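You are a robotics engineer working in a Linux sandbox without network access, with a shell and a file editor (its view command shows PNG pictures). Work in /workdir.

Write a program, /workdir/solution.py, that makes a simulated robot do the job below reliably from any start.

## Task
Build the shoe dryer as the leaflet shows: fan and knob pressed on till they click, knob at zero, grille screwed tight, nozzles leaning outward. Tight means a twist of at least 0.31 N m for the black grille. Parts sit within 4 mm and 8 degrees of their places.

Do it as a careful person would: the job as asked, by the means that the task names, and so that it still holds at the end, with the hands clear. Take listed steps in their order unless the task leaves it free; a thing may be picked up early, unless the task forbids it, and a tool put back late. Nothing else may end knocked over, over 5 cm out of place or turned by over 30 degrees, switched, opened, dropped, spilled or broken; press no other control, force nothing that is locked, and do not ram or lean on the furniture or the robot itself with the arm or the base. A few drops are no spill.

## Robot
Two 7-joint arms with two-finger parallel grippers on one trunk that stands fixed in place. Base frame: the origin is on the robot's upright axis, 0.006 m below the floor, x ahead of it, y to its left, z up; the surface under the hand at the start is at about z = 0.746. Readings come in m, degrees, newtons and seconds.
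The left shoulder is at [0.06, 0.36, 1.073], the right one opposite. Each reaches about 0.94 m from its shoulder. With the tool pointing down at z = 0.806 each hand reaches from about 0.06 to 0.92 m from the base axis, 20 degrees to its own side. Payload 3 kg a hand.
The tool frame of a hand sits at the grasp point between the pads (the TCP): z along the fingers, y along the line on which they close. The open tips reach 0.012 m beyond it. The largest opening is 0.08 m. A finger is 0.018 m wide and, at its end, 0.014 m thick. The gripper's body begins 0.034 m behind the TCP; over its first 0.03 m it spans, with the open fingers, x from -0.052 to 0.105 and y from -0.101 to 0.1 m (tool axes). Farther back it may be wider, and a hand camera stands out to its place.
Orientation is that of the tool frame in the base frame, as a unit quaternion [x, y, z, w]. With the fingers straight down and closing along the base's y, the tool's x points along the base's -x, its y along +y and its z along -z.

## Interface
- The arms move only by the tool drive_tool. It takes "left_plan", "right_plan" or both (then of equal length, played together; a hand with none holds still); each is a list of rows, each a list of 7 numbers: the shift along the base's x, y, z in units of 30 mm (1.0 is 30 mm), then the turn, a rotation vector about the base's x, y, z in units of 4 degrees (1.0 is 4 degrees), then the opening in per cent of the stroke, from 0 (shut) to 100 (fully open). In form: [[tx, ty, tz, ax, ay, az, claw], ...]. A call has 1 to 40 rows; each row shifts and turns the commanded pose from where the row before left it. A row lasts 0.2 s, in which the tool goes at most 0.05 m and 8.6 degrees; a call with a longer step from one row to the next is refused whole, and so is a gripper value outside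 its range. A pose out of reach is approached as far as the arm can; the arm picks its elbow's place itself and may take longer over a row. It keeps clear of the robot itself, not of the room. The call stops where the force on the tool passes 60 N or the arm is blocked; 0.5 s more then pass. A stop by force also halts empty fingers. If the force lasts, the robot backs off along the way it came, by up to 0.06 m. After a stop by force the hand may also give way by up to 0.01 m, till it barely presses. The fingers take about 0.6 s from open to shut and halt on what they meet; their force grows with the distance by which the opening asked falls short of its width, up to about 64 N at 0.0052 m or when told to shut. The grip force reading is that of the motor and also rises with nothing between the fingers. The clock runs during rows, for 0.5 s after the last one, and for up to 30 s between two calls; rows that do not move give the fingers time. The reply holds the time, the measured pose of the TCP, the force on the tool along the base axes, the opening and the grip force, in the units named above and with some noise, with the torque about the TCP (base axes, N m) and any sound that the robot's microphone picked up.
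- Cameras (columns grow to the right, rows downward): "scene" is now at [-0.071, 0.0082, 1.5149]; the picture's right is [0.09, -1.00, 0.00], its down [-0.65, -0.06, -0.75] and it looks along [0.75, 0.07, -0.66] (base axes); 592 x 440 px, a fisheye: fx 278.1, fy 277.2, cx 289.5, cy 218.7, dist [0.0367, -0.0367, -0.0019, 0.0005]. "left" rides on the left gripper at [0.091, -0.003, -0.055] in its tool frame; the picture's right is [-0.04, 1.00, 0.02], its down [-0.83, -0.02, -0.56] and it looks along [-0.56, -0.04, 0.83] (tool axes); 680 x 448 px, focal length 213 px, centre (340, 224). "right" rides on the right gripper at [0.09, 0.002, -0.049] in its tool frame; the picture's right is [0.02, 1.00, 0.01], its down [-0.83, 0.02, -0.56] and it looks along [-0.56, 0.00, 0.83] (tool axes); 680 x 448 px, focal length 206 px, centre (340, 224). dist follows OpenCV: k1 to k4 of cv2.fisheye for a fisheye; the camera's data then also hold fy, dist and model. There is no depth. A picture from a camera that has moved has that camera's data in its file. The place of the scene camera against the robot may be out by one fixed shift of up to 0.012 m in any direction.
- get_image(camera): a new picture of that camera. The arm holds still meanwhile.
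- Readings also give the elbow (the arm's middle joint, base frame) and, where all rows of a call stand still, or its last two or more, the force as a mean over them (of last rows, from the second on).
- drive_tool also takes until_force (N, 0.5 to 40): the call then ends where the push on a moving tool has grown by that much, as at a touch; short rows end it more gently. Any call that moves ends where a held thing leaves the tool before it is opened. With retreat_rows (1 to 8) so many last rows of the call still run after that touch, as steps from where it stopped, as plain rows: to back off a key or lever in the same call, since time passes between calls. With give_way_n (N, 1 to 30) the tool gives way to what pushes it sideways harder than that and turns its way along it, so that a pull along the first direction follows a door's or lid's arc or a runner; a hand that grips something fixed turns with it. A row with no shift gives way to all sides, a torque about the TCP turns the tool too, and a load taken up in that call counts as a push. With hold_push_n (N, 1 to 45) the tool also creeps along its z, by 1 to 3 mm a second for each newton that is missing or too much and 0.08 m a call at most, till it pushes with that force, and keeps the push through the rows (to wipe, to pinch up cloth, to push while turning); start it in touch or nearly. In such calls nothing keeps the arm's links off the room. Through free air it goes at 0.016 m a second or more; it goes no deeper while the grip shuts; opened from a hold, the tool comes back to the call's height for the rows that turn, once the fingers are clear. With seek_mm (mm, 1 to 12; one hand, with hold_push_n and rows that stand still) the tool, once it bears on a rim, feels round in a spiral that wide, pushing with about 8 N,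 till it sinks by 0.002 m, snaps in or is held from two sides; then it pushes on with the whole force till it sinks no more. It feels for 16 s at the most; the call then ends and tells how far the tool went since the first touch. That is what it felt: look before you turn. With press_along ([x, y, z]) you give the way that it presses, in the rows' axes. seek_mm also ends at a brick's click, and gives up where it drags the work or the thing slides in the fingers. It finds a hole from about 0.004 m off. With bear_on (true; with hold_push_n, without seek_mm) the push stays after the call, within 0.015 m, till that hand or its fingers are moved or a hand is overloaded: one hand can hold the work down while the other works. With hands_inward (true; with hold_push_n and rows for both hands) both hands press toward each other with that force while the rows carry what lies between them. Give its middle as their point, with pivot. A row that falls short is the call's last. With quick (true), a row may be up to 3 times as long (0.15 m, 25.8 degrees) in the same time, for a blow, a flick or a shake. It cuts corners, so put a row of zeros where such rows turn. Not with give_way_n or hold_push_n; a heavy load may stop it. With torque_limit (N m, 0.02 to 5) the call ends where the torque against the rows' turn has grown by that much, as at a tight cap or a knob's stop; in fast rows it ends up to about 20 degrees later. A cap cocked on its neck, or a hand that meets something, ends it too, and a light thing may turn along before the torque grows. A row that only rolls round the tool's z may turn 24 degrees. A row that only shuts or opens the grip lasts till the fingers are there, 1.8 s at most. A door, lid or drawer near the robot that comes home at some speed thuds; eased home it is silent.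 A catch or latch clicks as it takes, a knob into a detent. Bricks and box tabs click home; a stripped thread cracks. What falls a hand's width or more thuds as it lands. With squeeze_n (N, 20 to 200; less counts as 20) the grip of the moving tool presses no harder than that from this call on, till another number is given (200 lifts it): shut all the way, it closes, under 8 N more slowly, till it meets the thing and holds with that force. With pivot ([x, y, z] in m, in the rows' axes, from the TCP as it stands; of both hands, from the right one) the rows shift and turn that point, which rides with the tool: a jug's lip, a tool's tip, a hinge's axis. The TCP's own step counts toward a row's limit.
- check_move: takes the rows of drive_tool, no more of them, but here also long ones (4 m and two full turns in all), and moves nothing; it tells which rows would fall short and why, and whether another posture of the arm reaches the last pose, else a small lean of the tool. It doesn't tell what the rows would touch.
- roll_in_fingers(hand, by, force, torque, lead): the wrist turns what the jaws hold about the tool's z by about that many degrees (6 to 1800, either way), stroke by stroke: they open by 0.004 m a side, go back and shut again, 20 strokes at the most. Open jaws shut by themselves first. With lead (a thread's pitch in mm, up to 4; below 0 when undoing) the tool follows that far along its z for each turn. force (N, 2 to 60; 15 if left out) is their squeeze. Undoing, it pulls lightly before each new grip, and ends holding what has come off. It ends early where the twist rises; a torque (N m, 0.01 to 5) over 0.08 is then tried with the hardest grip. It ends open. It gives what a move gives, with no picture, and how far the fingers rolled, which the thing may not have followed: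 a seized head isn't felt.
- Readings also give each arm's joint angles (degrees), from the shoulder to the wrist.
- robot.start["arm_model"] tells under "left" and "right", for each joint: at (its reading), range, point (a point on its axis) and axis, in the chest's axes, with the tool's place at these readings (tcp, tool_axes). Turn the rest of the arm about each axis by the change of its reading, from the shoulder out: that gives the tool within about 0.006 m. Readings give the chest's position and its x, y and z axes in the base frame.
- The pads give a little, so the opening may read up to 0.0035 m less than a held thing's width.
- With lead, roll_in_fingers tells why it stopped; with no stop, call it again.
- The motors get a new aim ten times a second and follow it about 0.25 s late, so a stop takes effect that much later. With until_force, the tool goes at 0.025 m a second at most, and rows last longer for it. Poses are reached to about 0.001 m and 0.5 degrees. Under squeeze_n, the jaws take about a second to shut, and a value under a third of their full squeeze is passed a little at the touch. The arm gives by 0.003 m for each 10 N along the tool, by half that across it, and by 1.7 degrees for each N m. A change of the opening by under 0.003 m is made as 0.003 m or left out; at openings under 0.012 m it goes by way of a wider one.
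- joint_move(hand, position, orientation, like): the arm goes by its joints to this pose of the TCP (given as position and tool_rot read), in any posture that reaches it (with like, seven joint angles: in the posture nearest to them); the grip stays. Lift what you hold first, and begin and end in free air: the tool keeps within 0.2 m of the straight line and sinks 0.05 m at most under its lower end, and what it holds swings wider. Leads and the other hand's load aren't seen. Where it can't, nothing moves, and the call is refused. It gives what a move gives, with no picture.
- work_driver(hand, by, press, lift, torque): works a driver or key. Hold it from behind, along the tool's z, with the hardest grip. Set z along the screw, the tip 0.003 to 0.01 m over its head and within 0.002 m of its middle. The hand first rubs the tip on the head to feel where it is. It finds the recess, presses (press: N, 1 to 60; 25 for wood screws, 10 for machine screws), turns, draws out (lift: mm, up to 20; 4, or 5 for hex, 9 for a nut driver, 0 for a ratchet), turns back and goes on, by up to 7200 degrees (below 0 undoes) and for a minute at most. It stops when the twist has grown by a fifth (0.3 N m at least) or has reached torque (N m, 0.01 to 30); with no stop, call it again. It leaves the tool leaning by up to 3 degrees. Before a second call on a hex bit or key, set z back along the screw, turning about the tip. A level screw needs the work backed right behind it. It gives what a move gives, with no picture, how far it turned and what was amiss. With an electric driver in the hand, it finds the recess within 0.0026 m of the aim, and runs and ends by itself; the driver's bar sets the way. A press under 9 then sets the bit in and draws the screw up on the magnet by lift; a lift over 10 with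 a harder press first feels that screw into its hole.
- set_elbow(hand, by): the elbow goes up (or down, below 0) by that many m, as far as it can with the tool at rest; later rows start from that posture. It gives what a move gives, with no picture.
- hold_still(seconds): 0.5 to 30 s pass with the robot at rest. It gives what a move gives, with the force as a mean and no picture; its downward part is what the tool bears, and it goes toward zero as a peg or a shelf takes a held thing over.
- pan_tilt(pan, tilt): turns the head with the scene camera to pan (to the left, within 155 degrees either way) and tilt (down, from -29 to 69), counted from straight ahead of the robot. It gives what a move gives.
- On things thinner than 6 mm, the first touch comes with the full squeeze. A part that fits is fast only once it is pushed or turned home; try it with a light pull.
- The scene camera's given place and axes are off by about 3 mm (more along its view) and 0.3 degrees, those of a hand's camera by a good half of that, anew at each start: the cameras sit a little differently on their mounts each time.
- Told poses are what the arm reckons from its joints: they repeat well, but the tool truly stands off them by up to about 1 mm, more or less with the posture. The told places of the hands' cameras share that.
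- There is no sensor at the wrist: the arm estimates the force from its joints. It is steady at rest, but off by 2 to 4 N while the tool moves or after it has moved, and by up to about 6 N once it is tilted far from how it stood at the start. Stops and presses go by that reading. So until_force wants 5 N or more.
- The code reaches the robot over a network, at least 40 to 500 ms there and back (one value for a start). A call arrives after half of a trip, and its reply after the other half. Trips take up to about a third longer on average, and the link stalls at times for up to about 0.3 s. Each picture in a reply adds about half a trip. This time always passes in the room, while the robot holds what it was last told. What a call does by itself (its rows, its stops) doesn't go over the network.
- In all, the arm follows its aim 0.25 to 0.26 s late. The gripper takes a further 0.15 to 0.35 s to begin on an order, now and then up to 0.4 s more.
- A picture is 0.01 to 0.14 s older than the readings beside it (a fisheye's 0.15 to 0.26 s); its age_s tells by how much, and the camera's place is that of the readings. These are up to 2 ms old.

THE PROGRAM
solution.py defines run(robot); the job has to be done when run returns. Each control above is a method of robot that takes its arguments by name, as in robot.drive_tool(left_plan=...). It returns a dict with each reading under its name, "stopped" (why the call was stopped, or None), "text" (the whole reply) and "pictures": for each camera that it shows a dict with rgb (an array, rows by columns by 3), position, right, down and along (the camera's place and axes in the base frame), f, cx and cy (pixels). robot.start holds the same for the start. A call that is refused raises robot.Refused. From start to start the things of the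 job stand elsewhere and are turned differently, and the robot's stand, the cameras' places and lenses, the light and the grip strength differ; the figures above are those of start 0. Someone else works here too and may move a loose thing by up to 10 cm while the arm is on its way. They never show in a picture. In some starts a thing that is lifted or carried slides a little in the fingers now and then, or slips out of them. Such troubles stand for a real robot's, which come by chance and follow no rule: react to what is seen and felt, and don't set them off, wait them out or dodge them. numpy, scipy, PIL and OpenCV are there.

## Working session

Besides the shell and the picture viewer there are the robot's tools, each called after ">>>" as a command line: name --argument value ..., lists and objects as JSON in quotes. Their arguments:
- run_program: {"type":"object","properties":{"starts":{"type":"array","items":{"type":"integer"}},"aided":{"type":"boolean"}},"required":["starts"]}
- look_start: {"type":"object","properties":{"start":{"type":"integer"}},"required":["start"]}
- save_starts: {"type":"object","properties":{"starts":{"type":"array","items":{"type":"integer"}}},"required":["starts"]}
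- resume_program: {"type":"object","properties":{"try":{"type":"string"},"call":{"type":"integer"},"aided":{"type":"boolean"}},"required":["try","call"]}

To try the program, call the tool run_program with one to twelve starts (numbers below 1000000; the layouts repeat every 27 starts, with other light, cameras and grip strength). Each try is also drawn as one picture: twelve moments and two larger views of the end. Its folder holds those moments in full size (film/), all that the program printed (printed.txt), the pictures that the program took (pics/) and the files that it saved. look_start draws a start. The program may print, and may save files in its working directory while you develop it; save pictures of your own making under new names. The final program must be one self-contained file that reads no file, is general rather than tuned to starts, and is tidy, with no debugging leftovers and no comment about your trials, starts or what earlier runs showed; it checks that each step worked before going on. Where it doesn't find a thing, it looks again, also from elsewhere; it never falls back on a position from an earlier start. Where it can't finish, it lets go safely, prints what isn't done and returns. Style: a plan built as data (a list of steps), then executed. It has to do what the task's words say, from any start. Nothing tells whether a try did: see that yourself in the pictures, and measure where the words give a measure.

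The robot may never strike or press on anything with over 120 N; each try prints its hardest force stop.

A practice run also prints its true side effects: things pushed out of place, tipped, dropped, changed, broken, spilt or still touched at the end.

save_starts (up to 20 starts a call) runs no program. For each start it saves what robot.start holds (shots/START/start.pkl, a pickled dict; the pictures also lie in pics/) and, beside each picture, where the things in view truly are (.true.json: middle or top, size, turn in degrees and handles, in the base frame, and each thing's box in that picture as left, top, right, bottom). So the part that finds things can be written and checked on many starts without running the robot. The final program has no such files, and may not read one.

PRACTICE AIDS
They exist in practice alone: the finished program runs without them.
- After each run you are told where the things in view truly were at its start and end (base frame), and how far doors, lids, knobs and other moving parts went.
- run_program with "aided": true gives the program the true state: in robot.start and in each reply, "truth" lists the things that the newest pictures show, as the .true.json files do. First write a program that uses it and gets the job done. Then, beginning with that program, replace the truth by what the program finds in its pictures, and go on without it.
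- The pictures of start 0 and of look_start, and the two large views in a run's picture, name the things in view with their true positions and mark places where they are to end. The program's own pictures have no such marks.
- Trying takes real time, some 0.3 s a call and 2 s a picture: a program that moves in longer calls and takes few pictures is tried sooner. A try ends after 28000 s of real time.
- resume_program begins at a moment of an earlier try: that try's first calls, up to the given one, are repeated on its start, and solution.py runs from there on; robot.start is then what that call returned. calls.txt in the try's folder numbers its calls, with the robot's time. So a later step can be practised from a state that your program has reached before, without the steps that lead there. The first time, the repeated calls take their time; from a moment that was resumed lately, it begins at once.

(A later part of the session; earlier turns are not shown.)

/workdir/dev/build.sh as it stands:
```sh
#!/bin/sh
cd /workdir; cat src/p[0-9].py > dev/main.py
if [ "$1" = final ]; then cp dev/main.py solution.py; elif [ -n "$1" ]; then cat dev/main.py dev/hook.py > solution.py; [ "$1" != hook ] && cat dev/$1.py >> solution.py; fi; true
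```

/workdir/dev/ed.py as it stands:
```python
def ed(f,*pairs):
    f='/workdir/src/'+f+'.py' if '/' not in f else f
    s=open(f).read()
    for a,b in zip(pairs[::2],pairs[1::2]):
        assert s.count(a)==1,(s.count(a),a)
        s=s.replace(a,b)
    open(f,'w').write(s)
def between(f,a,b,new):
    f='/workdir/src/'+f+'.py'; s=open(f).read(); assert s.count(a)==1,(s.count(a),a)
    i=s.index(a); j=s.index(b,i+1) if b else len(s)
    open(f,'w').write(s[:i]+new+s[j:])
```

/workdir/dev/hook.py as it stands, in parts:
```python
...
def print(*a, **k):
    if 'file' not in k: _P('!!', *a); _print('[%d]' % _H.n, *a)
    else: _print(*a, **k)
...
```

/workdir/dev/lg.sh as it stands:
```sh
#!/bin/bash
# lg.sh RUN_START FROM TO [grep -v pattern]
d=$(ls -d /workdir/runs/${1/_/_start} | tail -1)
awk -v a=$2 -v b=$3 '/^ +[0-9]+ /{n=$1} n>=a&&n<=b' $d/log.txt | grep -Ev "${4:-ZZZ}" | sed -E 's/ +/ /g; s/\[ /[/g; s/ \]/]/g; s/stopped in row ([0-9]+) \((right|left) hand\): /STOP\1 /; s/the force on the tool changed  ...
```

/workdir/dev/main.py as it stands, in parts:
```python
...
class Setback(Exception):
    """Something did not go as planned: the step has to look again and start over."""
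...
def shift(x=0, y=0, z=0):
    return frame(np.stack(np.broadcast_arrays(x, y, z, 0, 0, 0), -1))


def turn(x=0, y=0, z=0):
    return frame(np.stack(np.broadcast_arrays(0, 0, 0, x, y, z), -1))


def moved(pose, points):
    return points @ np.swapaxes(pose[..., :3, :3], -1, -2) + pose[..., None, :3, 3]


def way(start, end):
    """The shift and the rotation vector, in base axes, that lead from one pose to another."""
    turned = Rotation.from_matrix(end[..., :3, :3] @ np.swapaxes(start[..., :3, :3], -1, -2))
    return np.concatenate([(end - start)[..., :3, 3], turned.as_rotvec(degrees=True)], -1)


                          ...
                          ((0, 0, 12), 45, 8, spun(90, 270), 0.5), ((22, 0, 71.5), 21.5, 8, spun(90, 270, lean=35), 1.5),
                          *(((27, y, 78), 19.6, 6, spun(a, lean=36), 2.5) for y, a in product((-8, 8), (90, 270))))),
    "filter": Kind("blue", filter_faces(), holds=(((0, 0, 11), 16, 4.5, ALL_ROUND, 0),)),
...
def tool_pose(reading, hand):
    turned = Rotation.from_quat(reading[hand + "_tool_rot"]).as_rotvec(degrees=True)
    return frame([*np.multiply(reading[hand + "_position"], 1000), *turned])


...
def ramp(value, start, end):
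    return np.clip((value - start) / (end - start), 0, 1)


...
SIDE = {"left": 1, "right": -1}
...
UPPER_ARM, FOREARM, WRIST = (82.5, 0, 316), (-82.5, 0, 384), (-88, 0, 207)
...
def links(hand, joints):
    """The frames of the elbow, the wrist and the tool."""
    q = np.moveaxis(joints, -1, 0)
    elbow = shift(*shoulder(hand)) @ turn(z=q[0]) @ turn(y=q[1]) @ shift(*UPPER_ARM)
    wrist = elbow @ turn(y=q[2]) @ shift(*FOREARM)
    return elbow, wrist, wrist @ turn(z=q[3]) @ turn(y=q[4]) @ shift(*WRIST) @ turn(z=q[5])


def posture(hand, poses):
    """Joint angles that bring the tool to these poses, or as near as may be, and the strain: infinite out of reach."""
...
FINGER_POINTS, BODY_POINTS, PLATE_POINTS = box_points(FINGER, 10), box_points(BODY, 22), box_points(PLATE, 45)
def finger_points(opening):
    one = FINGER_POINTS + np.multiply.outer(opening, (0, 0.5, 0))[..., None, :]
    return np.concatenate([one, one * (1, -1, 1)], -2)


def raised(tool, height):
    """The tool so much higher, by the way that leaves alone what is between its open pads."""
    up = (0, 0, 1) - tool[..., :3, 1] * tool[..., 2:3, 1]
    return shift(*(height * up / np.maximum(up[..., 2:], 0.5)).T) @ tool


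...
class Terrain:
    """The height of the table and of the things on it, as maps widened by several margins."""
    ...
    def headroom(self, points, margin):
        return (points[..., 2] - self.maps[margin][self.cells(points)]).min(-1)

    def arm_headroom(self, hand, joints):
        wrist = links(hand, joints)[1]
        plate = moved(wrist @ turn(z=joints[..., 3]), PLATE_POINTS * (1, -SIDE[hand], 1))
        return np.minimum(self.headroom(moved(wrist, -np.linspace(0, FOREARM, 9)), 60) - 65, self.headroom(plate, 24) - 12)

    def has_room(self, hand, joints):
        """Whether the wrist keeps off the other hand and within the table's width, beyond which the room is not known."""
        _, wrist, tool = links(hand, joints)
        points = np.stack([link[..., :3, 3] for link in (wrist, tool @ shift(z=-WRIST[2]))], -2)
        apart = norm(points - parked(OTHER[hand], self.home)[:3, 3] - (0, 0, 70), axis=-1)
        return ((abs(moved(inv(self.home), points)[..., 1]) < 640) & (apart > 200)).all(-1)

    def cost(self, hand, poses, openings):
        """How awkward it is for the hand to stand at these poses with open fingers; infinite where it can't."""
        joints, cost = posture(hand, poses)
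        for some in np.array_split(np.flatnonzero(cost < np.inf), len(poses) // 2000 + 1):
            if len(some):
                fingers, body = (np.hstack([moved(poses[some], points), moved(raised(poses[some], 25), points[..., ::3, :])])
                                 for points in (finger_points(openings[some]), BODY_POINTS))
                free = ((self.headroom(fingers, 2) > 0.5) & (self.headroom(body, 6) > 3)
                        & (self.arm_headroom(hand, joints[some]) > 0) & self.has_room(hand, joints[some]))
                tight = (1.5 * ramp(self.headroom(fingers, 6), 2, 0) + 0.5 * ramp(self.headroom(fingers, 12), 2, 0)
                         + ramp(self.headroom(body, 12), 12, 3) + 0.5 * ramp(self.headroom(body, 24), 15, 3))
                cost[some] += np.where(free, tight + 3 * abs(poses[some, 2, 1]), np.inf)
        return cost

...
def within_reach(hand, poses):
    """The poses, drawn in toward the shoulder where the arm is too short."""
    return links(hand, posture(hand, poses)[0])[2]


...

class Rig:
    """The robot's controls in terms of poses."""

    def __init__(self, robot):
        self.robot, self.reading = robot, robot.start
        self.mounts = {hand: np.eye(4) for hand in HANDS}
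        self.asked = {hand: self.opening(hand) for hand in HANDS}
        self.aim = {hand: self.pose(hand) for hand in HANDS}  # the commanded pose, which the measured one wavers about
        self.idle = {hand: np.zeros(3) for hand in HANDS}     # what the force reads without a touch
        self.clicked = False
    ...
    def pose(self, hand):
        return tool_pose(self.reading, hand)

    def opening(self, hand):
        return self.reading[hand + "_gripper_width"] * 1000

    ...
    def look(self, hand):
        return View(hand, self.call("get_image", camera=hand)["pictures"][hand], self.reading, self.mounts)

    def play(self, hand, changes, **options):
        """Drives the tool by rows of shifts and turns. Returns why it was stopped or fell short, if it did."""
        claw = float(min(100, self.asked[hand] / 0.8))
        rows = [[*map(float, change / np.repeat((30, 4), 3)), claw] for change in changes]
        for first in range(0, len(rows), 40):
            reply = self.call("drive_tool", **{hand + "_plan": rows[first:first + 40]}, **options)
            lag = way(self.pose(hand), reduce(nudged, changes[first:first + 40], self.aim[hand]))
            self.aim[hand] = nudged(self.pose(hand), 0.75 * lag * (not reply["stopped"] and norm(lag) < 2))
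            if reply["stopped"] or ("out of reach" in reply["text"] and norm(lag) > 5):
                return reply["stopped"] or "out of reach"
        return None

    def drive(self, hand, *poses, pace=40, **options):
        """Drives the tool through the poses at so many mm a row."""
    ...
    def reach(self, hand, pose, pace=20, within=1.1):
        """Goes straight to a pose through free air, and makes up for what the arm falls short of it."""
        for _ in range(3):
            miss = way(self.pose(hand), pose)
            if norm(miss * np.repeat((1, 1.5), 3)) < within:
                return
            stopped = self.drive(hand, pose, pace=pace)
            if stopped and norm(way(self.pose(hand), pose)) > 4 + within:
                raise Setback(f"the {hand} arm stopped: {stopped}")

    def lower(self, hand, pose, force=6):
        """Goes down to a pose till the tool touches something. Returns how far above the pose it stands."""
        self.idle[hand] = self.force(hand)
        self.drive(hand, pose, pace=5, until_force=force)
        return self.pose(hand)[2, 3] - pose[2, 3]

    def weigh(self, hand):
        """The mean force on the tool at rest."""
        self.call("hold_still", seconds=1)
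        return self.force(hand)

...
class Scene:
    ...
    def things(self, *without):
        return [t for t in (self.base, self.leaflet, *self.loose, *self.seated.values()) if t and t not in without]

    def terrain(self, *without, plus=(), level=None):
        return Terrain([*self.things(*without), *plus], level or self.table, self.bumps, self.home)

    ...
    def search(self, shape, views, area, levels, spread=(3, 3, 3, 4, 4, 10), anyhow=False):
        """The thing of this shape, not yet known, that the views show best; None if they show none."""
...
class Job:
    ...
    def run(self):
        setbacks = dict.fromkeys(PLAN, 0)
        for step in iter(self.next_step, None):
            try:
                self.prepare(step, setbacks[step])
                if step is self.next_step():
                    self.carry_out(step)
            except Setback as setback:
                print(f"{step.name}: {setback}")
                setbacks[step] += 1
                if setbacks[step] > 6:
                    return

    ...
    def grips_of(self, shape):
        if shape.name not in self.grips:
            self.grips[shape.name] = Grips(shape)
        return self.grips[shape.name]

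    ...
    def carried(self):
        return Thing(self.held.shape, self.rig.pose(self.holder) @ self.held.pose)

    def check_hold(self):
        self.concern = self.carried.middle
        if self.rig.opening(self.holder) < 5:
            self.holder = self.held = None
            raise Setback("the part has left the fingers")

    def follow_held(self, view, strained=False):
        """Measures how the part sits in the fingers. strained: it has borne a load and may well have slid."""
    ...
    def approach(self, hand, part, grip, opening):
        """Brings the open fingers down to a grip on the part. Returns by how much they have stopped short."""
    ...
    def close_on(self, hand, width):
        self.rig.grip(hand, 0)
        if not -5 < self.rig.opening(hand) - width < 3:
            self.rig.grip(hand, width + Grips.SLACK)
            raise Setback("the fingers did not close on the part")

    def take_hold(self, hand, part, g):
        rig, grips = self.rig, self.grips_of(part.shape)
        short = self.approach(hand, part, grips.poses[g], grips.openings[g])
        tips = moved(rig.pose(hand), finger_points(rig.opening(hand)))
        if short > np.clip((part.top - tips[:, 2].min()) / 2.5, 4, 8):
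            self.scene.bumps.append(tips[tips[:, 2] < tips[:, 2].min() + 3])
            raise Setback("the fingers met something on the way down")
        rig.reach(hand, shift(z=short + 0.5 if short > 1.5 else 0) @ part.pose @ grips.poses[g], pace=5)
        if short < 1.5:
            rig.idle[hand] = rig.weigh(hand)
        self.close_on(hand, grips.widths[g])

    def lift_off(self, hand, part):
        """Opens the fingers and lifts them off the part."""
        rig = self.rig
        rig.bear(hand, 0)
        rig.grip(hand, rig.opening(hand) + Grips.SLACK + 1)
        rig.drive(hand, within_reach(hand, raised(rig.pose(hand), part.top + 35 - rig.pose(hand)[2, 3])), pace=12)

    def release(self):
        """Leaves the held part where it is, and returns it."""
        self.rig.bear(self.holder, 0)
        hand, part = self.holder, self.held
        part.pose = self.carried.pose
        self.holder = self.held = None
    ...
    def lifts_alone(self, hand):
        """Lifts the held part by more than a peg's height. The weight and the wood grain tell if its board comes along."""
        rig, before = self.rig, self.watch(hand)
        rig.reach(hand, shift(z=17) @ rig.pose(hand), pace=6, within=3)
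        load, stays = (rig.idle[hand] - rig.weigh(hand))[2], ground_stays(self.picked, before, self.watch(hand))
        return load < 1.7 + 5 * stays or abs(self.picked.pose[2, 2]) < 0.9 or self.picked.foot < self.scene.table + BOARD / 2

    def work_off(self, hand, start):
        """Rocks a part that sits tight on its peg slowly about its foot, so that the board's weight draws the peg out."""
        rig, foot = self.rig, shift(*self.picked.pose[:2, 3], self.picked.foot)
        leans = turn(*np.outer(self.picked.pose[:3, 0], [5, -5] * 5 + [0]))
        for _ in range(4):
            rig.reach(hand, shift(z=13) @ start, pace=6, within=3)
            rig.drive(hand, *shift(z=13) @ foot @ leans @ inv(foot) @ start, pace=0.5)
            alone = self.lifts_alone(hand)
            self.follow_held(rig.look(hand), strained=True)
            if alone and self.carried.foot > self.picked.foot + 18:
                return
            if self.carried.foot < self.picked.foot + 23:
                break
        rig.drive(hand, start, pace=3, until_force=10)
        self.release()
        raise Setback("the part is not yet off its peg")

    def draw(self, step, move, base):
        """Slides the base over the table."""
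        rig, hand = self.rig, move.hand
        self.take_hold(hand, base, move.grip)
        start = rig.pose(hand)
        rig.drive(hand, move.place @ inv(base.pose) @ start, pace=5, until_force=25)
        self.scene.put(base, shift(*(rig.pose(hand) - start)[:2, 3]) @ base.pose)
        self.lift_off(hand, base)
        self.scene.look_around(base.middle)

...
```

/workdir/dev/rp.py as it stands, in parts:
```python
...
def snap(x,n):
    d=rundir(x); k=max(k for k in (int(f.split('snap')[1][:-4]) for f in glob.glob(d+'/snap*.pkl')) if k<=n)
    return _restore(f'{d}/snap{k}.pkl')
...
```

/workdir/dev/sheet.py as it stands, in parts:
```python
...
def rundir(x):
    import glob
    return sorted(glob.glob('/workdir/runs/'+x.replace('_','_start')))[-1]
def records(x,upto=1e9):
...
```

```bash
cd /workdir/runs; ls; grep -c "lean[ts]* on" */log.txt | grep -v ":0"; grep -h "lean[ts]* on" 031_start4/log.txt 031_start23/log.txt 031_start25/log.txt | sed -E 's/ +/ /g' | cut -c1-330; sed -n 1,60p ../dev/sheet.py
```

```text
002_start1
004_start0
005_start0
006_start9
007_start19
008_start21
009_start21
010_start21
011_start21
012_start12
012_start16
012_start2
012_start23
012_start24
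012_start4
012_start5
012_start8
012_start9
013_start10
014_start10
014_start19
015_start10
015_start19
015_start26
016_start10
017_start10
018_start10
019_start0
019_start19
019_start26
020_start12
020_start19
020_start8
021_start0
021_start1
021_start10
021_start13
021_start19
021_start2
021_start22
021_start24
021_start4
021_start5
021_start6
021_start9
022_start26
023_start10
023_start14
023_start2
023_start23
023_start25
023_start4
024_start10
025_start10
026_start10
027_start10
028_start10
029_start10
030_start10
031_start1
031_start10
031_start2
031_start23
031_start25
031_start4
032_start1
033_start25
034_start25
035_start1
019_start0/log.txt:3
021_start0/log.txt:7
021_start10/log.txt:1
021_start13/log.txt:1
021_start19/log.txt:26
021_start4/log.txt:9
021_start9/log.txt:41
031_start23/log.txt:2
031_start4/log.txt:23
033_start25/log.txt:2
 785 t1111 R approach/lower/drive 8 [ 0.1 -0.1 -35.3] until_force=6 -> [ 833.1 -323.8 835.1] F [-0.9 -0.1 0.9] Tz -0.16 w36.4 E11 the right forearm leant on something, up to 69 N hardest press of base, trunk or arm so far: 69 N stops so far: 1 stopped in row 7 (right hand): the arm was blocked (forearm on something outside); the
 786 t1113 R approach/lower/drive 8 [ -9.6 2.7 -33.8] until_force=6 -> [ 836.5 -325.2 835.6] F [-0.3 1.1 1. ] Tz -0.05 w36.4 E12 the right forearm leant on something, up to 63 N hardest press of base, trunk or arm so far: 69 N stops so far: 2 stopped in row 7 (right hand): the arm was blocked (forearm on something outside); the 
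 788 t1114 R fly/travel/drive 4 [-0. -0. 86.7] -> [ 835.9 -325.4 920.4] F [-1. 2.8 0.7] Tz 0.1 w36.4 E12 the right forearm leant on something, up to 7 N hardest press of base, trunk or arm so far: 69 N stops so far: 2
 811 t1150 R approach/reach/drive 1 [ 0.5 0.3 -16.9] -> [ 827. -321.6 844. ] F [0.3 1.5 0.7] Tz -0.12 w45.6 E26 the right forearm leant on something, up to 20 N hardest press of base, trunk or arm so far: 69 N stops so far: 2
 812 t1151 R approach/reach/drive 1 [-2.2 1. -7.8] -> [ 827.5 -320.8 842.5] F [-0.4 1. 0.4] Tz -0.12 w45.6 E25 the right forearm leant on something, up to 40 N hardest press of base, trunk or arm so far: 69 N stops so far: 2
 813 t1152 R approach/reach/drive 1 [-2.7 0.2 -6.3] -> [ 827.4 -321.7 843.2] F [-0.5 1. 1.6] Tz -0.13 w45.6 E25 the right forearm leant on something, up to 56 N hardest press of base, trunk or arm so far: 69 N stops so far: 2
 814 t1153 R approach/lower/drive 7 [ -2.6 1.1 -30.6] until_force=6 -> [ 828.4 -321.9 843.5] F [-0.2 1.8 1.1] Tz -0.2 w45.6 E25 the right forearm leant on something, up to 66 N hardest press of base, trunk or arm so far: 69 N stops so far: 3 stopped in row 2 (right hand): the arm was blocked (forearm on something outside); the c
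 815 t1154 R approach/lower/drive 7 [ -3.6 1.3 -30.9] until_force=6 -> [ 834.8 -323. 843.9] F [ 0.3 -0.1 0.9] Tz -0.16 w45.6 E23 the right forearm leant on something, up to 69 N hardest press of base, trunk or arm so far: 69 N stops so far: 4 stopped in row 7 (right hand): the arm was blocked (forearm on something outside); the 
 817 t1157 R fly/travel/drive 6 [ -0. -0. 126.9] -> [ 833.6 -323.4 968.8] F [-1.6 1.5 0.9] Tz -0.12 w45.6 E18 the right forearm leant on something, up to 7 N hardest press of base, trunk or arm so far: 69 N stops so far: 4
 859 t1231 R approach/reach/drive 1 [ -0.4 0.3 -17. ] -> [ 823.8 -321. 837.3] F [-0.4 1.6 1.3] Tz -0.04 w35.7 E2 the right forearm leant on something, up to 10 N hardest press of base, trunk or arm so far: 69 N stops so far: 4
 860 t1232 R approach/reach/drive 1 [-0.1 0.1 -0.3] -> [ 823.7 -321. 837.3] F [-0.6 1.5 1.2] Tz -0.05 w35.7 E2 the right forearm leant on something, up to 7 N hardest press of base, trunk or arm so far: 69 N stops so far: 4
 861 t1233 R approach/reach/drive 1 [-0. 0.1 -0.3] -> [ 823.8 -320.4 836.8] F [-1.2 1.6 0.7] Tz -0.01 w35.7 E2 the right forearm leant on something, up to 8 N hardest press of base, trunk or arm so far: 69 N stops so far: 4
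 862 t1235 R approach/lower/drive 8 [ -0.1 -0.1 -35.5] until_force=6 -> [ 833.5 -323.5 838.2] F [-3.5 1.9 1.2] Tz -0.11 w35.7 E2 the right forearm leant on something, up to 70 N hardest press of base, trunk or arm so far: 70 N stops so far: 5 stopped in row 7 (right hand): the arm was blocked (forearm on something outside); the 
 863 t1237 R approach/lower/drive 8 [-10.1 2.9 -37.5] until_force=6 -> [ 837.4 -323.1 838.3] F [-0.4 -0.7 0.8] Tz -0.17 w35.7 E3 the right forearm leant on something, up to 68 N hardest press of base, trunk or arm so far: 70 N stops so far: 6 stopped in row 7 (right hand): the arm was blocked (forearm on something outside); the 
 865 t1239 R fly/travel/drive 4 [-0. 0. 83.9] -> [ 836.5 -323.1 920.1] F [-0.6 -0.4 1.2] Tz -0.05 w35.7 E4 the right forearm leant on something, up to 7 N hardest press of base, trunk or arm so far: 70 N stops so far: 6
 889 t1274 R approach/reach/drive 1 [ 0.2 0.6 -17.2] -> [ 824.6 -319.7 843.2] F [-0.7 1. -0.4] Tz 0.23 w46.1 E24 the right forearm leant on something, up to 44 N hardest press of base, trunk or arm so far: 70 N stops so far: 7 stopped in row 1 (right hand): the arm was blocked (forearm on something outside); the commanded pose i
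 913 t1308 R approach/reach/drive 1 [ 0.8 0.5 -17.2] -> [ 827.2 -321. 843.4] F [-1.5 1.1 0.4] Tz -0.13 w46.1 E25 the right forearm leant on something, up to 20 N hardest press of base, trunk or arm so far: 70 N stops so far: 7
 914 t1309 R approach/reach/drive 1 [-2.2 0.5 -7.1] -> [ 828.1 -321.3 843.1] F [-1.1 1.7 1.2] Tz -0.11 w46.1 E25 the right forearm leant on something, up to 38 N hardest press of base, trunk or arm so far: 70 N stops so far: 7
 915 t1310 R approach/reach/drive 1 [-3.1 0.8 -6.8] -> [ 826.4 -321.8 843. ] F [-1.2 1.1 0.7] Tz -0.18 w46.1 E25 the right forearm leant on something, up to 55 N hardest press of base, trunk or arm so far: 70 N stops so far: 7
 916 t1310 R approach/lower/drive 7 [ -1.4 1.3 -30.3] until_force=6 -> [ 828.1 -321.4 843.3] F [-1.9 1.1 1.5] Tz -0.09 w46.1 E24 the right forearm leant on something, up to 66 N hardest press of base, trunk or arm so far: 70 N stops so far: 8 stopped in row 2 (right hand): the arm was blocked (forearm on something outside); the 
 917 t1312 R approach/lower/drive 7 [ -3.1 0.9 -30.6] until_force=6 -> [ 834.9 -322.9 843.7] F [-0.5 0.9 1.1] Tz -0.03 w46.1 E24 the right forearm leant on something, up to 69 N hardest press of base, trunk or arm so far: 70 N stops so far: 9 stopped in row 6 (right hand): the arm was blocked (forearm on something outside); the 
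 919 t1314 R fly/travel/drive 6 [ -0. -0. 125.5] -> [ 834.8 -323.3 967.3] F [0.3 1.6 0.6] Tz -0.09 w46.1 E17 the right forearm leant on something, up to 6 N hardest press of base, trunk or arm so far: 70 N stops so far: 9
 944 t1352 R approach/lower/drive 5 [ -0. 0.2 -23.6] until_force=6 -> [ 823.5 -321.2 812.7] F [-1.1 1.4 1.7] Tz 0.16 w35.8 E1 the right forearm leant on something, up to 9 N hardest press of base, trunk or arm so far: 70 N stops so far: 9
 652 t932 L approach/lower/drive 10 [ -0.1 0.1 -45.6] until_force=6 -> [774.8 523.5 870.2] F [ 0.6 1.1 -1.3] Tz -0.08 w54.6 E71 the left forearm leant on something, up to 69 N hardest press of base, trunk or arm so far: 68 N stops so far: 1 stopped in row 8 (left hand): the arm was blocked (forearm on something outside); the com
 653 t934 L approach/lower/drive 9 [ -6.1 -6.2 -39.1] until_force=6 -> [779.3 526.6 882.1] F [-0.1 2.5 -1.8] Tz -0.14 w54.6 E70 the left forearm leant on something, up to 71 N hardest press of base, trunk or arm so far: 70 N stops so far: 2 stopped in row 6 (left hand): the arm was blocked (forearm on something outside); the com
import sys,pickle,numpy as np,cv2
def sheet(ims,cols,out,labels=None):
    h=max(i.shape[0] for i in ims); w=max(i.shape[1] for i in ims)
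    rows=(len(ims)+cols-1)//cols
    W=np.zeros((rows*h,cols*w,3),np.uint8)
    for k,m in enumerate(ims):
        if m.ndim==2: m=np.dstack([m]*3)
        y,x=k//cols*h,k%cols*w
        W[y:y+m.shape[0],x:x+m.shape[1]]=m
        if labels: cv2.putText(W,str(labels[k]),(x+3,y+14),0,.5,(255,255,0),1)
    cv2.imwrite('/workdir/view/'+out+'.png',W[...,::-1])
def up(m,s): return cv2.resize(m,None,fx=s,fy=s,interpolation=cv2.INTER_CUBIC)
def gam(m,g=.6): return (255*(m/255.)**g).astype(np.uint8)
def L(f): return pickle.load(open(f,'rb'))
def rundir(x):
    import glob
    return sorted(glob.glob('/workdir/runs/'+x.replace('_','_start')))[-1]
def records(x,upto=1e9):
    f=open(rundir(x)+'/rec.pkl','rb'); out={}; state={}
    while 1:
        try: n,name,k,o=pickle.load(f)
        except Exception: break
        if n>upto: break
        if isinstance(o,dict): state={**state,**o}
        out[n]=(name,k,o,state)
    return out
```

```bash
cd /workdir/dev; cat > t13.py <<'E'
from rp import *
import re
for x in ('031_4','031_23','033_25','021_19','021_9','019_0','021_0'):
    ls=[l for l in open(rundir(x)+'/log.txt') if 'forearm leant' in l]
    if not ls: continue
    R=records(x)
    for l in ls[:40:3]:
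        n=int(l.split()[0]); h='left' if l.split()[2]=='L' else 'right'; st=R[n][3]
        try: j=snap(x,n); t=Terrain(j.scene.things(),j.scene.table)
        except Exception as e: print(x,e); break
        q=posture(h,tool_pose(st,h))[0]; wrist=links(h,q)[1]
        plate = moved(wrist @ turn(z=q[3]), PLATE_POINTS * (1, -SIDE[h], 1))
        print(x,n,l.split()[3],re.search(r'E\d+',l)[0],re.search(r'up to \d+',l)[0],'line %.0f'%(t.headroom(moved(wrist, -np.linspace(0, FOREARM, 9)), 60) - 65),[round(float(t.headroom(plate,m))) for m in (24,12,6)])
    del R
E
python3 t13.py
```

```text
031_4 785 approach/lower/drive E11 up to 69 line 241 [-27, -27, -27]
031_4 811 approach/reach/drive E26 up to 20 line 173 [-11, -7, -1]
031_4 814 approach/lower/drive E25 up to 66 line 173 [-11, -7, -1]
031_4 859 approach/reach/drive E2 up to 10 line 245 [-22, -22, -21]
031_4 862 approach/lower/drive E2 up to 70 line 244 [-23, -23, -22]
031_4 889 approach/reach/drive E24 up to 44 line 174 [-10, -7, -1]
031_4 915 approach/reach/drive E25 up to 55 line 173 [-10, -8, -3]
031_4 919 fly/travel/drive E17 up to 6 line 295 [120, 128, 128]
031_23 652 approach/lower/drive E71 up to 69 line 261 [-14, -14, -10]
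033_25 698 approach/lower/drive E50 up to 55 line 240 [-25, -25, -24]
021_19 921 insert/push E171 up to 23 line 405 [208, 216, 221]
021_19 925 insert/reach/drive E171 up to 16 line 404 [208, 215, 221]
021_19 947 carry/travel/drive E161 up to 26 line 427 [231, 239, 242]
021_9 709 travel/reach/drive E347 up to 34 line 315 [380, 380, 380]
021_9 786 fly/travel/drive E344 up to 17 line 475 [453, 453, 453]Traceback (most recent call last):
  File "/workdir/dev/t13.py", line 13, in <module>
    print(x,n,l.split()[3],re.search(r'E\d+',l)[0],re.search(r'up to \d+',l)[0],'line %.0f'%(t.headroom(moved(wrist, -np.linspace(0, FOREARM, 9)), 60) - 65),[round(float(t.headroom(plate,m))) for m in (24,12,6)])
                           ~~~~~~~~~~~~~~~~~~~~^^^
TypeError: 'NoneType' object is not subscriptable
```

```bash
cd /workdir/dev; python3 - <<'E'
from ed import *
ed('p3',"self.headroom(plate, 24) - 12)","self.headroom(plate, 24))",
"""                free = ((self.headroom(fingers, 2) > 0.5) & (self.headroom(body, 6) > 3)
                        & (self.arm_headroom(hand, joints[some]) > 0) & self.has_room(hand, joints[some]))
""","""                arm = self.arm_headroom(hand, joints[some])
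                free = ((self.headroom(fingers, 2) > 0.5) & (self.headroom(body, 6) > 3) & (arm > 0)
                        & self.has_room(hand, joints[some]))
""",
"""+ 0.5 * ramp(self.headroom(body, 24), 15, 3))""","""+ 0.5 * ramp(self.headroom(body, 24), 15, 3)
                         + 2 * ramp(arm, 20, 0))""")
E
./build.sh; python3 t5.py 20 1; grep -E "ROUTE|LOAD|!!|== STEP" ../runs/035_start1/log.txt | cut -c1-150;  grep -E "ROUTE|LOAD|!!|== STEP" ../runs/034_start25/log.txt ../runs/033_start25/log.txt -h| cut -c1-150
```

```text
20 [705.  91.]: | gri pR40 iR40 | car <long> pR5 sR5 pR40 sR40 pR0 iR0 27s
1 [712.  96.]: | kno <nozz> pL0 sL0 pL0 iL0 | lon pL35 iL35 | noz pL48 iL48 32s
== STEP second low nozzle 0 call 638 t 0 cpu 1
  ROUTE nozzle [892.3 445.3 795.5] pick left g522 lean48 insert left g522 lean48
      LOAD 6.4 stays 0.03 nozzle STUCK foot 8.5 [('noz', 40)]
      LOAD 6.0 stays 0.06 nozzle STUCK foot 8.5 [('noz', 33)]
!! second low nozzle: the part is not yet off its peg
== STEP second low nozzle 1 call 668 t 992.2 cpu 13
  ROUTE nozzle [894.5 431.4 796.2] pick left g522 lean48 insert left g522 lean48
      LOAD 5.7 stays 0.14 nozzle STUCK foot 9.0 [('noz', 41)]
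      LOAD 6.3 stays 0.00 nozzle STUCK foot 9.0 [('noz', 53)]
      LOAD 6.8 stays 0.00 nozzle STUCK foot 9.0 [('noz', 52)]
      LOAD 5.5 stays 0.00 nozzle STUCK foot 9.0 [('noz', 51)]
      LOAD 5.8 stays 0.00 nozzle STUCK foot 9.0 [('noz', 49)]
!! second low nozzle: the part is not yet off its peg
== STEP second low nozzle 2 call 752 t 1278.3 cpu 17
  ROUTE nozzle [894.  427.6 797.9] pick left g522 lean48 insert left g522 lean48
!! second low nozzle: the fingers did not close on the part
== STEP second low nozzle 3 call 783 t 1327.0 cpu 20
  ROUTE nozzle [904.8 403.5 798.3] pick left g522 lean48 insert left g522 lean48
      LOAD 4.5 stays 0.15 nozzle STUCK foot 10.7 [('noz', 41)]
      LOAD 5.6 stays 0.00 nozzle STUCK foot 10.7 [('noz', 54)]
      LOAD 3.7 stays 0.00 nozzle STUCK foot 10.7 [('noz', 52)]
      LOAD 2.5 stays 0.58 nozzle free foot 10.7 [('noz', 21)]
!! The shoe dryer is built.
!! time 1625.7 cpu 29
== STEP first high nozzle 0 call 476 t 0 cpu 1
  ROUTE nozzle [644.8 649.8 789. ] pick left g87 lean0 insert left g87 lean0
      LOAD 2.6 nozzle STUCK foot 8.6 [('noz', 43)]
      LOAD -0.3 nozzle free foot 8.6 [('noz', 21)]
== STEP second high nozzle 0 call 523 t 883.6 cpu 5
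  ROUTE nozzle [712.9 674.9 788.8] pick left g55 lean0 insert left g55 lean0
      LOAD 3.4 nozzle STUCK foot 8.5 [('noz', 39)]
      LOAD 3.5 nozzle STUCK foot 8.5 [('noz', 30)]
      LOAD 0.0 nozzle free foot 23.3 [('noz', 21)]
== STEP first short duct 0 call 587 t 1012.9 cpu 7
  ROUTE short duct [778.9  11.8 776.3] pick left g159 lean5 insert left g159 lean5
      LOAD 1.3 short duct free foot 7.3 [('duc', 19)]
== STEP second short duct 0 call 613 t 1053.7 cpu 8
  ROUTE short duct [404.   93.4 768.8] pick right g158 lean0 insert right g158 lean0
      LOAD -0.1 short duct free foot -0.1 [('duc', 19)]
== STEP first low nozzle 0 call 643 t 1097.1 cpu 10
  ROUTE nozzle [684.9 542.4 788.5] pick left g87 lean0 insert left g87 lean0
      LOAD 6.9 nozzle STUCK foot 8.2 [('noz', 42)]
      LOAD 1.3 nozzle free foot 8.2 [('noz', 21)]
== STEP second low nozzle 0 call 690 t 1216.4 cpu 11
  ROUTE nozzle [753.  568.1 788.4] pick left g55 lean0 insert left g55 lean0
!! second low nozzle: the fingers met something on the way down
```

```bash
cd /workdir/dev; W=170 ./lg.sh 035_1 638 670 "img"; echo ...; W=170 ./lg.sh 035_1 762 786 "img"
```

```text
 639 t912 L approach/travel/drive 6 [113. 154.7 30.9] -> [744.9 111.7 1030.3] F [0.9 0.8 -1.9] Tz 0.18 w28.9 E25
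 640 t914 L approach/travel/drive 6 [96.1 173.2 -29.] -> [840.7 284.1 1001.3] F [0.5 -0.3 0.] Tz 0.03 w28.9 E3
 641 t916 L approach/travel/drive 8 [59.2 214. -103.8] -> [900.1 498.2 896.9] F [0.8 0.3 -0.7] Tz 0.18 w28.9 E20
 642 t918 L travel/reach/drive 1 [-0. 0.1 -19.1] -> [900. 499.2 878.4] F [0.8 1.9 0.7] Tz -0.05 w28.9 E20
 follow nozzle 0.46 [1.2 0.2 -0. 0.1 -0. 1.7] err [0.1 -1.5 0.5] yaw 2 tilt 0.1/0 
 644 t920 L approach/reach/drive 2 [-2.6 -11.6 -17.] -> [897.7 487.7 861.7] F [1.6 0.8 1.8] Tz 0.16 w28.9 E25
 645 t923 L approach/lower/drive 12 [-5. -31.3 -45.2] until_force=6 -> [892.9 456.4 816.] F [1.7 1.3 0.2] Tz 0.08 w28.9 E30
 short -0.2
 follow nozzle 0.46 [0.2 -0.2 -0.1 0.1 -0. 0.4] err [0.2 -1.8 0.4] yaw 2 tilt 0.2/0 
 647 t924 L take_hold/reach/drive 1 [-0.1 -0.4 0.] -> [892.8 455.7 815.7] F [1.7 1.8 0.5] Tz 0.05 w28.9 E31
 649 t927 L take_hold/close_on/grip 1 [0. 0. 0.] -> [892.5 455.7 814.9] F [1.5 2.1 0.4] Tz 0.02 w22.6 E31
 held nozzle 0.47 0.54 [0.4 -0.9 0.2 0.4 -0. -0.8] err [0.1 -1.1 0.5] yaw 3 tilt 0.6/0
 651 t928 L lifts_alone/reach/drive 3 [-0. 0. 16.1] -> [892.5 456.3 831.4] F [2.4 1.9 -6.6] Tz -0.18 w22.6 E32
 held nozzle 0.38 0.56 [-0.4 0.4 0. 0.2 -0. 0.2] err [0.1 -1.1 0.6] yaw 1 tilt 0.7/3
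 LOAD 6.4 stays 0.03 nozzle STUCK foot 8.5 [('noz', 40)]
 654 t931 L work_off/reach/drive 1 [0. -0.2 -3.9] -> [892.2 456.2 828.] F [2.6 2.1 -4.1] Tz -0.23 w22.6 E30
 655 t940 L pick/work_off/drive 40 [-3.5 0.4 -0.4] -> [888.8 457. 828.2] F [1.8 0.9 -3.2] Tz 0.18 w17.2 E36
 656 t949 L pick/work_off/drive 40 [-0.8 0.1 -0.] -> [888. 456.9 829.] F [4.6 1.7 -2.3] Tz 0.31 w17.2 E36
 657 t958 L pick/work_off/drive 40 [3.5 -0.5 0.1] -> [891.5 455.7 829.] F [2.3 -0.5 -2.5] Tz 0.34 w17.2 E30
 658 t966 L pick/work_off/drive 40 [3.5 -0.5 0.1] -> [895. 455.7 828.9] F [1.7 0.9 -0.6] Tz 0.07 w17.2 E23
 659 t975 L pick/work_off/drive 40 [2.9 -0.4 0.1] -> [897.9 454.7 829.2] F [1.3 1.3 -2.6] Tz -0.2 w17.2 E20
 660 t983 L pick/work_off/drive 36 [-5.5 0.8 0.1] -> [892.5 456.5 829.1] F [0.9 0.2 -1.6] Tz -0.06 w16.8 E30
 held nozzle 0.18 0.33 [14.6 0.9 -2.4 -0.1 15.4 0.3] err [-3.1 4. 7.6] yaw -5 tilt 12.3/1
 662 t984 L lifts_alone/reach/drive 3 [0.1 0.5 17.2] -> [893.4 456.6 845.6] F [3.5 0.9 -3.7] Tz 0.19 w16.4 E29
 held nozzle 0.17 0.35 [2.5 -0.5 5. -0.1 3.6 -0.7] err [-1.1 4.5 7.7] yaw -7 tilt 15.9/2
 LOAD 6.0 stays 0.06 nozzle STUCK foot 8.5 [('noz', 33)]
 held nozzle 0.35 0.37 [0. -0.1 -0. -0. -0. -0.2] err [-1. 4.5 7.8] yaw -7 tilt 16.0/2
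 666 t989 L pick/work_off/drive 11 [-0.2 -0.8 -31.1] until_force=10 -> [892.6 456.2 834.3] F [2.9 1.6 -1.5] Tz -0.05 w15.2 E29 STOP7 force
 667 t990 L release/lift_off/grip 1 [0. 0. 0.] -> [892.5 455.9 834.5] F [2.3 0.7 0.] Tz -0.01 w25.4 E30
 668 t992 L release/lift_off/drive 6 [5.1 34. 49.9] -> [897.4 490.6 884.1] F [3.6 0.4 0.] Tz -0.09 w25.4 E24
!! second low nozzle: the part is not yet off its peg
== STEP second low nozzle 1 call 668 t 992.2 cpu 13
 669 t994 L fly/travel/drive 3 [-0.2 0.3 74.1] -> [897. 490.8 957.3] F [1.2 1.8 0.8] Tz 0.0 w25.4 E24
 670 t996 L fly/travel/drive 3 [-53.6 -26.1 48.9] -> [843.6 463.9 1006.1] F [2.5 0.5 -0.8] Tz -0.02 w25.4 E26
...
 762 t1294 L fly/travel/drive 4 [124.9 17.8 19.5] -> [567.8 438.4 1176.4] F [1.9 -0.6 -0.5] Tz -0.11 w80.0 E20
 763 t1296 L fly/travel/drive 3 [110.4 16.8 -17.5] -> [678.7 454.7 1158.1] F [0.7 -0.9 -1.9] Tz -0.01 w80.0 E22
 764 t1298 L fly/travel/drive 3 [91.9 14.8 -54.1] -> [770.7 469.4 1104.4] F [1.1 -1.1 -0.8] Tz 0.12 w80.0 E29
 765 t1300 L fly/travel/drive 3 [62.1 9.9 -82.9] -> [832.7 479.2 1021.3] F [1.3 -1.3 -0.8] Tz 0.07 w80.0 E13
 766 t1300 L travel/reach/drive 1 [0. 0. -8.6] -> [832.6 479.3 1013.] F [0. -0.8 -0.4] Tz 0.06 w80.0 E15
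 768 t1303 L fly/travel/drive 5 [5.6 -18. -0.1] -> [838.2 461.6 1012.4] F [2.1 -1.6 -2.1] Tz 0.17 w80.0 E35
 769 t1305 L fly/travel/drive 5 [-3.3 -27.4 0.1] -> [835. 434.1 1012.2] F [2.6 -0.9 -1.3] Tz 0.15 w80.0 E57
 771 t1308 L fly/travel/drive 10 [6.4 -59.8 0.1] -> [841.4 373.6 1012.2] F [0.8 -0.2 -0.9] Tz 0.05 w80.0 E67
 search nozzle (array([894. , 427.6, 797.9]), 'err [-1. -1.4 0.9] yaw 4 tilt 0.0/2')
 ROUTE nozzle [894. 427.6 797.9] pick left g522 lean48 insert left g522 lean48
 773 t1313 L approach/travel/drive 7 [30.2 13.8 -68.6] -> [871.5 387. 944.6] F [1.7 0. 0.4] Tz 0.06 w29.3 E40
 774 t1314 L approach/travel/drive 5 [22.4 93.9 -44.6] -> [894.6 481.1 900.4] F [1.7 0.8 -0.5] Tz 0.06 w29.3 E15
 775 t1315 L travel/reach/drive 1 [-0.1 0.1 -18.9] -> [894.6 481.7 881.4] F [2.6 0.8 0.3] Tz -0.11 w29.3 E14
 follow nozzle 0.39 [0.7 -1.5 -0.4 -0.3 -0. -1.2] err [-0.1 -2.7 0.4] yaw 2 tilt 0.3/2 
 777 t1317 L approach/reach/drive 2 [1.2 -12.8 -17.7] -> [895.2 468.7 863.7] F [1.7 1.4 -0.4] Tz -0.05 w29.3 E13
 778 t1320 L approach/lower/drive 12 [-2. -31.9 -45.2] until_force=6 -> [893.1 436.7 817.5] F [2. 3. 1.7] Tz 0.02 w29.3 E9
 short -0.6
 follow nozzle 0.42 [1.1 -0.3 -0.4 -0.3 0. -1.6] err [1.4 -2.8 -0.] yaw 1 tilt 0.6/2 
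 780 t1321 L take_hold/reach/drive 1 [1.8 0. -0.4] -> [894.6 436.4 817.2] F [0.6 1.5 -0.3] Tz 0.29 w29.3 E8
 782 t1325 L take_hold/close_on/grip 1 [0. 0. 0.] -> [894.4 436.1 816.8] F [0.3 -0.5 -0.7] Tz 0.22 w23.0 E8
 783 t1327 L take_hold/close_on/grip 1 [0. 0. 0.] -> [894.8 436.2 816.4] F [2.5 1. 0.4] Tz -0.06 w28.9 E8
!! second low nozzle: the fingers did not close on the part
== STEP second low nozzle 3 call 783 t 1327.0 cpu 20
 784 t1329 L fly/travel/drive 6 [-0. -0.3 143.] -> [894.5 436. 959.2] F [1.9 1.5 -1.] Tz -0.01 w28.9 E16
 785 t1330 L fly/travel/drive 2 [-43.8 -16.6 0.2] -> [850.6 419.7 960.1] F [1.6 0.7 0.] Tz -0.01 w28.9 E20
 786 t1332 L fly/travel/drive 4 [-98.2 -16.2 103.8] -> [752.6 402.8 1063.8] F [2. 0.9 -0.3] Tz 0.08 w28.9 E24
```

```bash
cd /workdir/dev; python3 - <<'E'
from ed import *
ed('p1',"*(((27, y, 78), 19.6, 6,","*(((27, y, 78), 21.5, 6,")
ed('p4',
"""            if reply["stopped"] or ("out of reach" in reply["text"] and norm(lag) > 5):
                return reply["stopped"] or "out of reach"
        return None
""","""            if "leant on" in reply["text"]:
                return LEANT
            if reply["stopped"] or ("out of reach" in reply["text"] and norm(lag) > 5):
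                return reply["stopped"] or "out of reach"
        return None
""",
"""class Rig:
""","""LEANT = "the arm touched something"


class Rig:
""",
"""            if stopped and norm(way(self.pose(hand), pose)) > 4 + within:
""","""            if stopped == LEANT or stopped and norm(way(self.pose(hand), pose)) > 4 + within:
""",
"""        self.drive(hand, pose, pace=5, until_force=force)
        return""","""        if self.drive(hand, pose, pace=5, until_force=force) == LEANT:
            raise Setback(LEANT)
        return""",
"if setbacks[step] > 6:","if setbacks[step] > 9:",
"""        if not -5 < self.rig.opening(hand) - width < 3:""","""        if not -5.5 < self.rig.opening(hand) - width < 3:""")
between('p4',"    def take_hold(self","    def lift_off(self",'''    def take_hold(self, hand, part, g):
        rig, grips = self.rig, self.grips_of(part.shape)
        try:
            short = self.approach(hand, part, grips.poses[g], grips.openings[g])
            tips = moved(rig.pose(hand), finger_points(rig.opening(hand)))
            if short > np.clip((part.top - tips[:, 2].min()) / 2.5, 4, 8):
                self.scene.bumps.append(tips[tips[:, 2] < tips[:, 2].min() + 3])
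                raise Setback("the fingers met something on the way down")
            rig.reach(hand, shift(z=short + 0.5 if short > 1.5 else 0) @ part.pose @ grips.poses[g], pace=5)
            if short < 1.5:
                rig.idle[hand] = rig.weigh(hand)
            self.close_on(hand, grips.widths[g])
        except Setback as setback:
            if LEANT in str(setback):
                self.scene.bumps.append(self.scene.terrain().lowest_of_arm(hand, rig.pose(hand)))
            self.back_out(hand, part)
            raise

    def back_out(self, hand, part):
        height = part.top + 35 - self.rig.pose(hand)[2, 3]
        if height > 3:
            self.rig.drive(hand, within_reach(hand, raised(self.rig.pose(hand), height)), pace=12)

''')
ed('p4',"""        rig.drive(hand, within_reach(hand, raised(rig.pose(hand), part.top + 35 - rig.pose(hand)[2, 3])), pace=12)
""","""        self.back_out(hand, part)
""")
between('p4',"    def work_off(self","    def draw(self",'''    def work_off(self, hand, start):
        """Rocks a part that sits tight on its peg slowly about its foot, so that the board's weight draws the peg out."""
        rig, foot, width = self.rig, shift(*self.picked.pose[:2, 3], self.picked.foot), self.rig.opening(hand)
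        leans = shift(z=13) @ foot @ turn(*np.outer(self.picked.pose[:3, 0], (0, 5, -5, 0))) @ inv(foot) @ start
        for count in range(1, 21):
            rig.reach(hand, leans[0], pace=6, within=3)
            rig.drive(hand, *leans, pace=0.5)
            if rig.opening(hand) < width - 1.5:
                break
            if count % 5 == 0:
                alone = self.lifts_alone(hand)
                self.follow_held(rig.look(hand), strained=True)
                if alone and self.carried.foot > self.picked.foot + 18:
                    return
                if self.carried.foot < self.picked.foot + 23:
                    break
        self.check_hold()
        rig.drive(hand, start, pace=3, until_force=10)
        self.release()
        raise Setback("the part is not yet off its peg")

''')
between('p3',"    def arm_headroom(self","    def has_room(self",'''    def arm_headroom(self, hand, joints):
        axis = moved(links(hand, joints)[1], -np.linspace(0, FOREARM, 9))
        return np.minimum(self.headroom(axis, 60) - 65, self.headroom(plate_points(hand, joints), 24))

    def lowest_of_arm(self, hand, pose):
        """Where the forearm has most likely touched something, with the tool at this pose."""
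        points = plate_points(hand, posture(hand, pose)[0])[:, None]
        return points[self.headroom(points, 60).argmin()] + (0, 0, 20)

''')
ed('p3',"""def raised(tool, height):""",'''def plate_points(hand, joints):
    return moved(links(hand, joints)[1] @ turn(z=joints[..., 3]), PLATE_POINTS * (1, -SIDE[hand], 1))


def raised(tool, height):''')
E
./build.sh hook; python3 t5.py 20 1
```

```text
20 [705.  91.]: | gri pR40 iR40 | car <long> pR5 sR5 pR40 sR40 pR0 iR0 27s
1 [712.  96.]: | kno <nozz> pL0 sL0 pL0 iL0 | lon pL35 iL35 | noz pL48 iL48 32s
```

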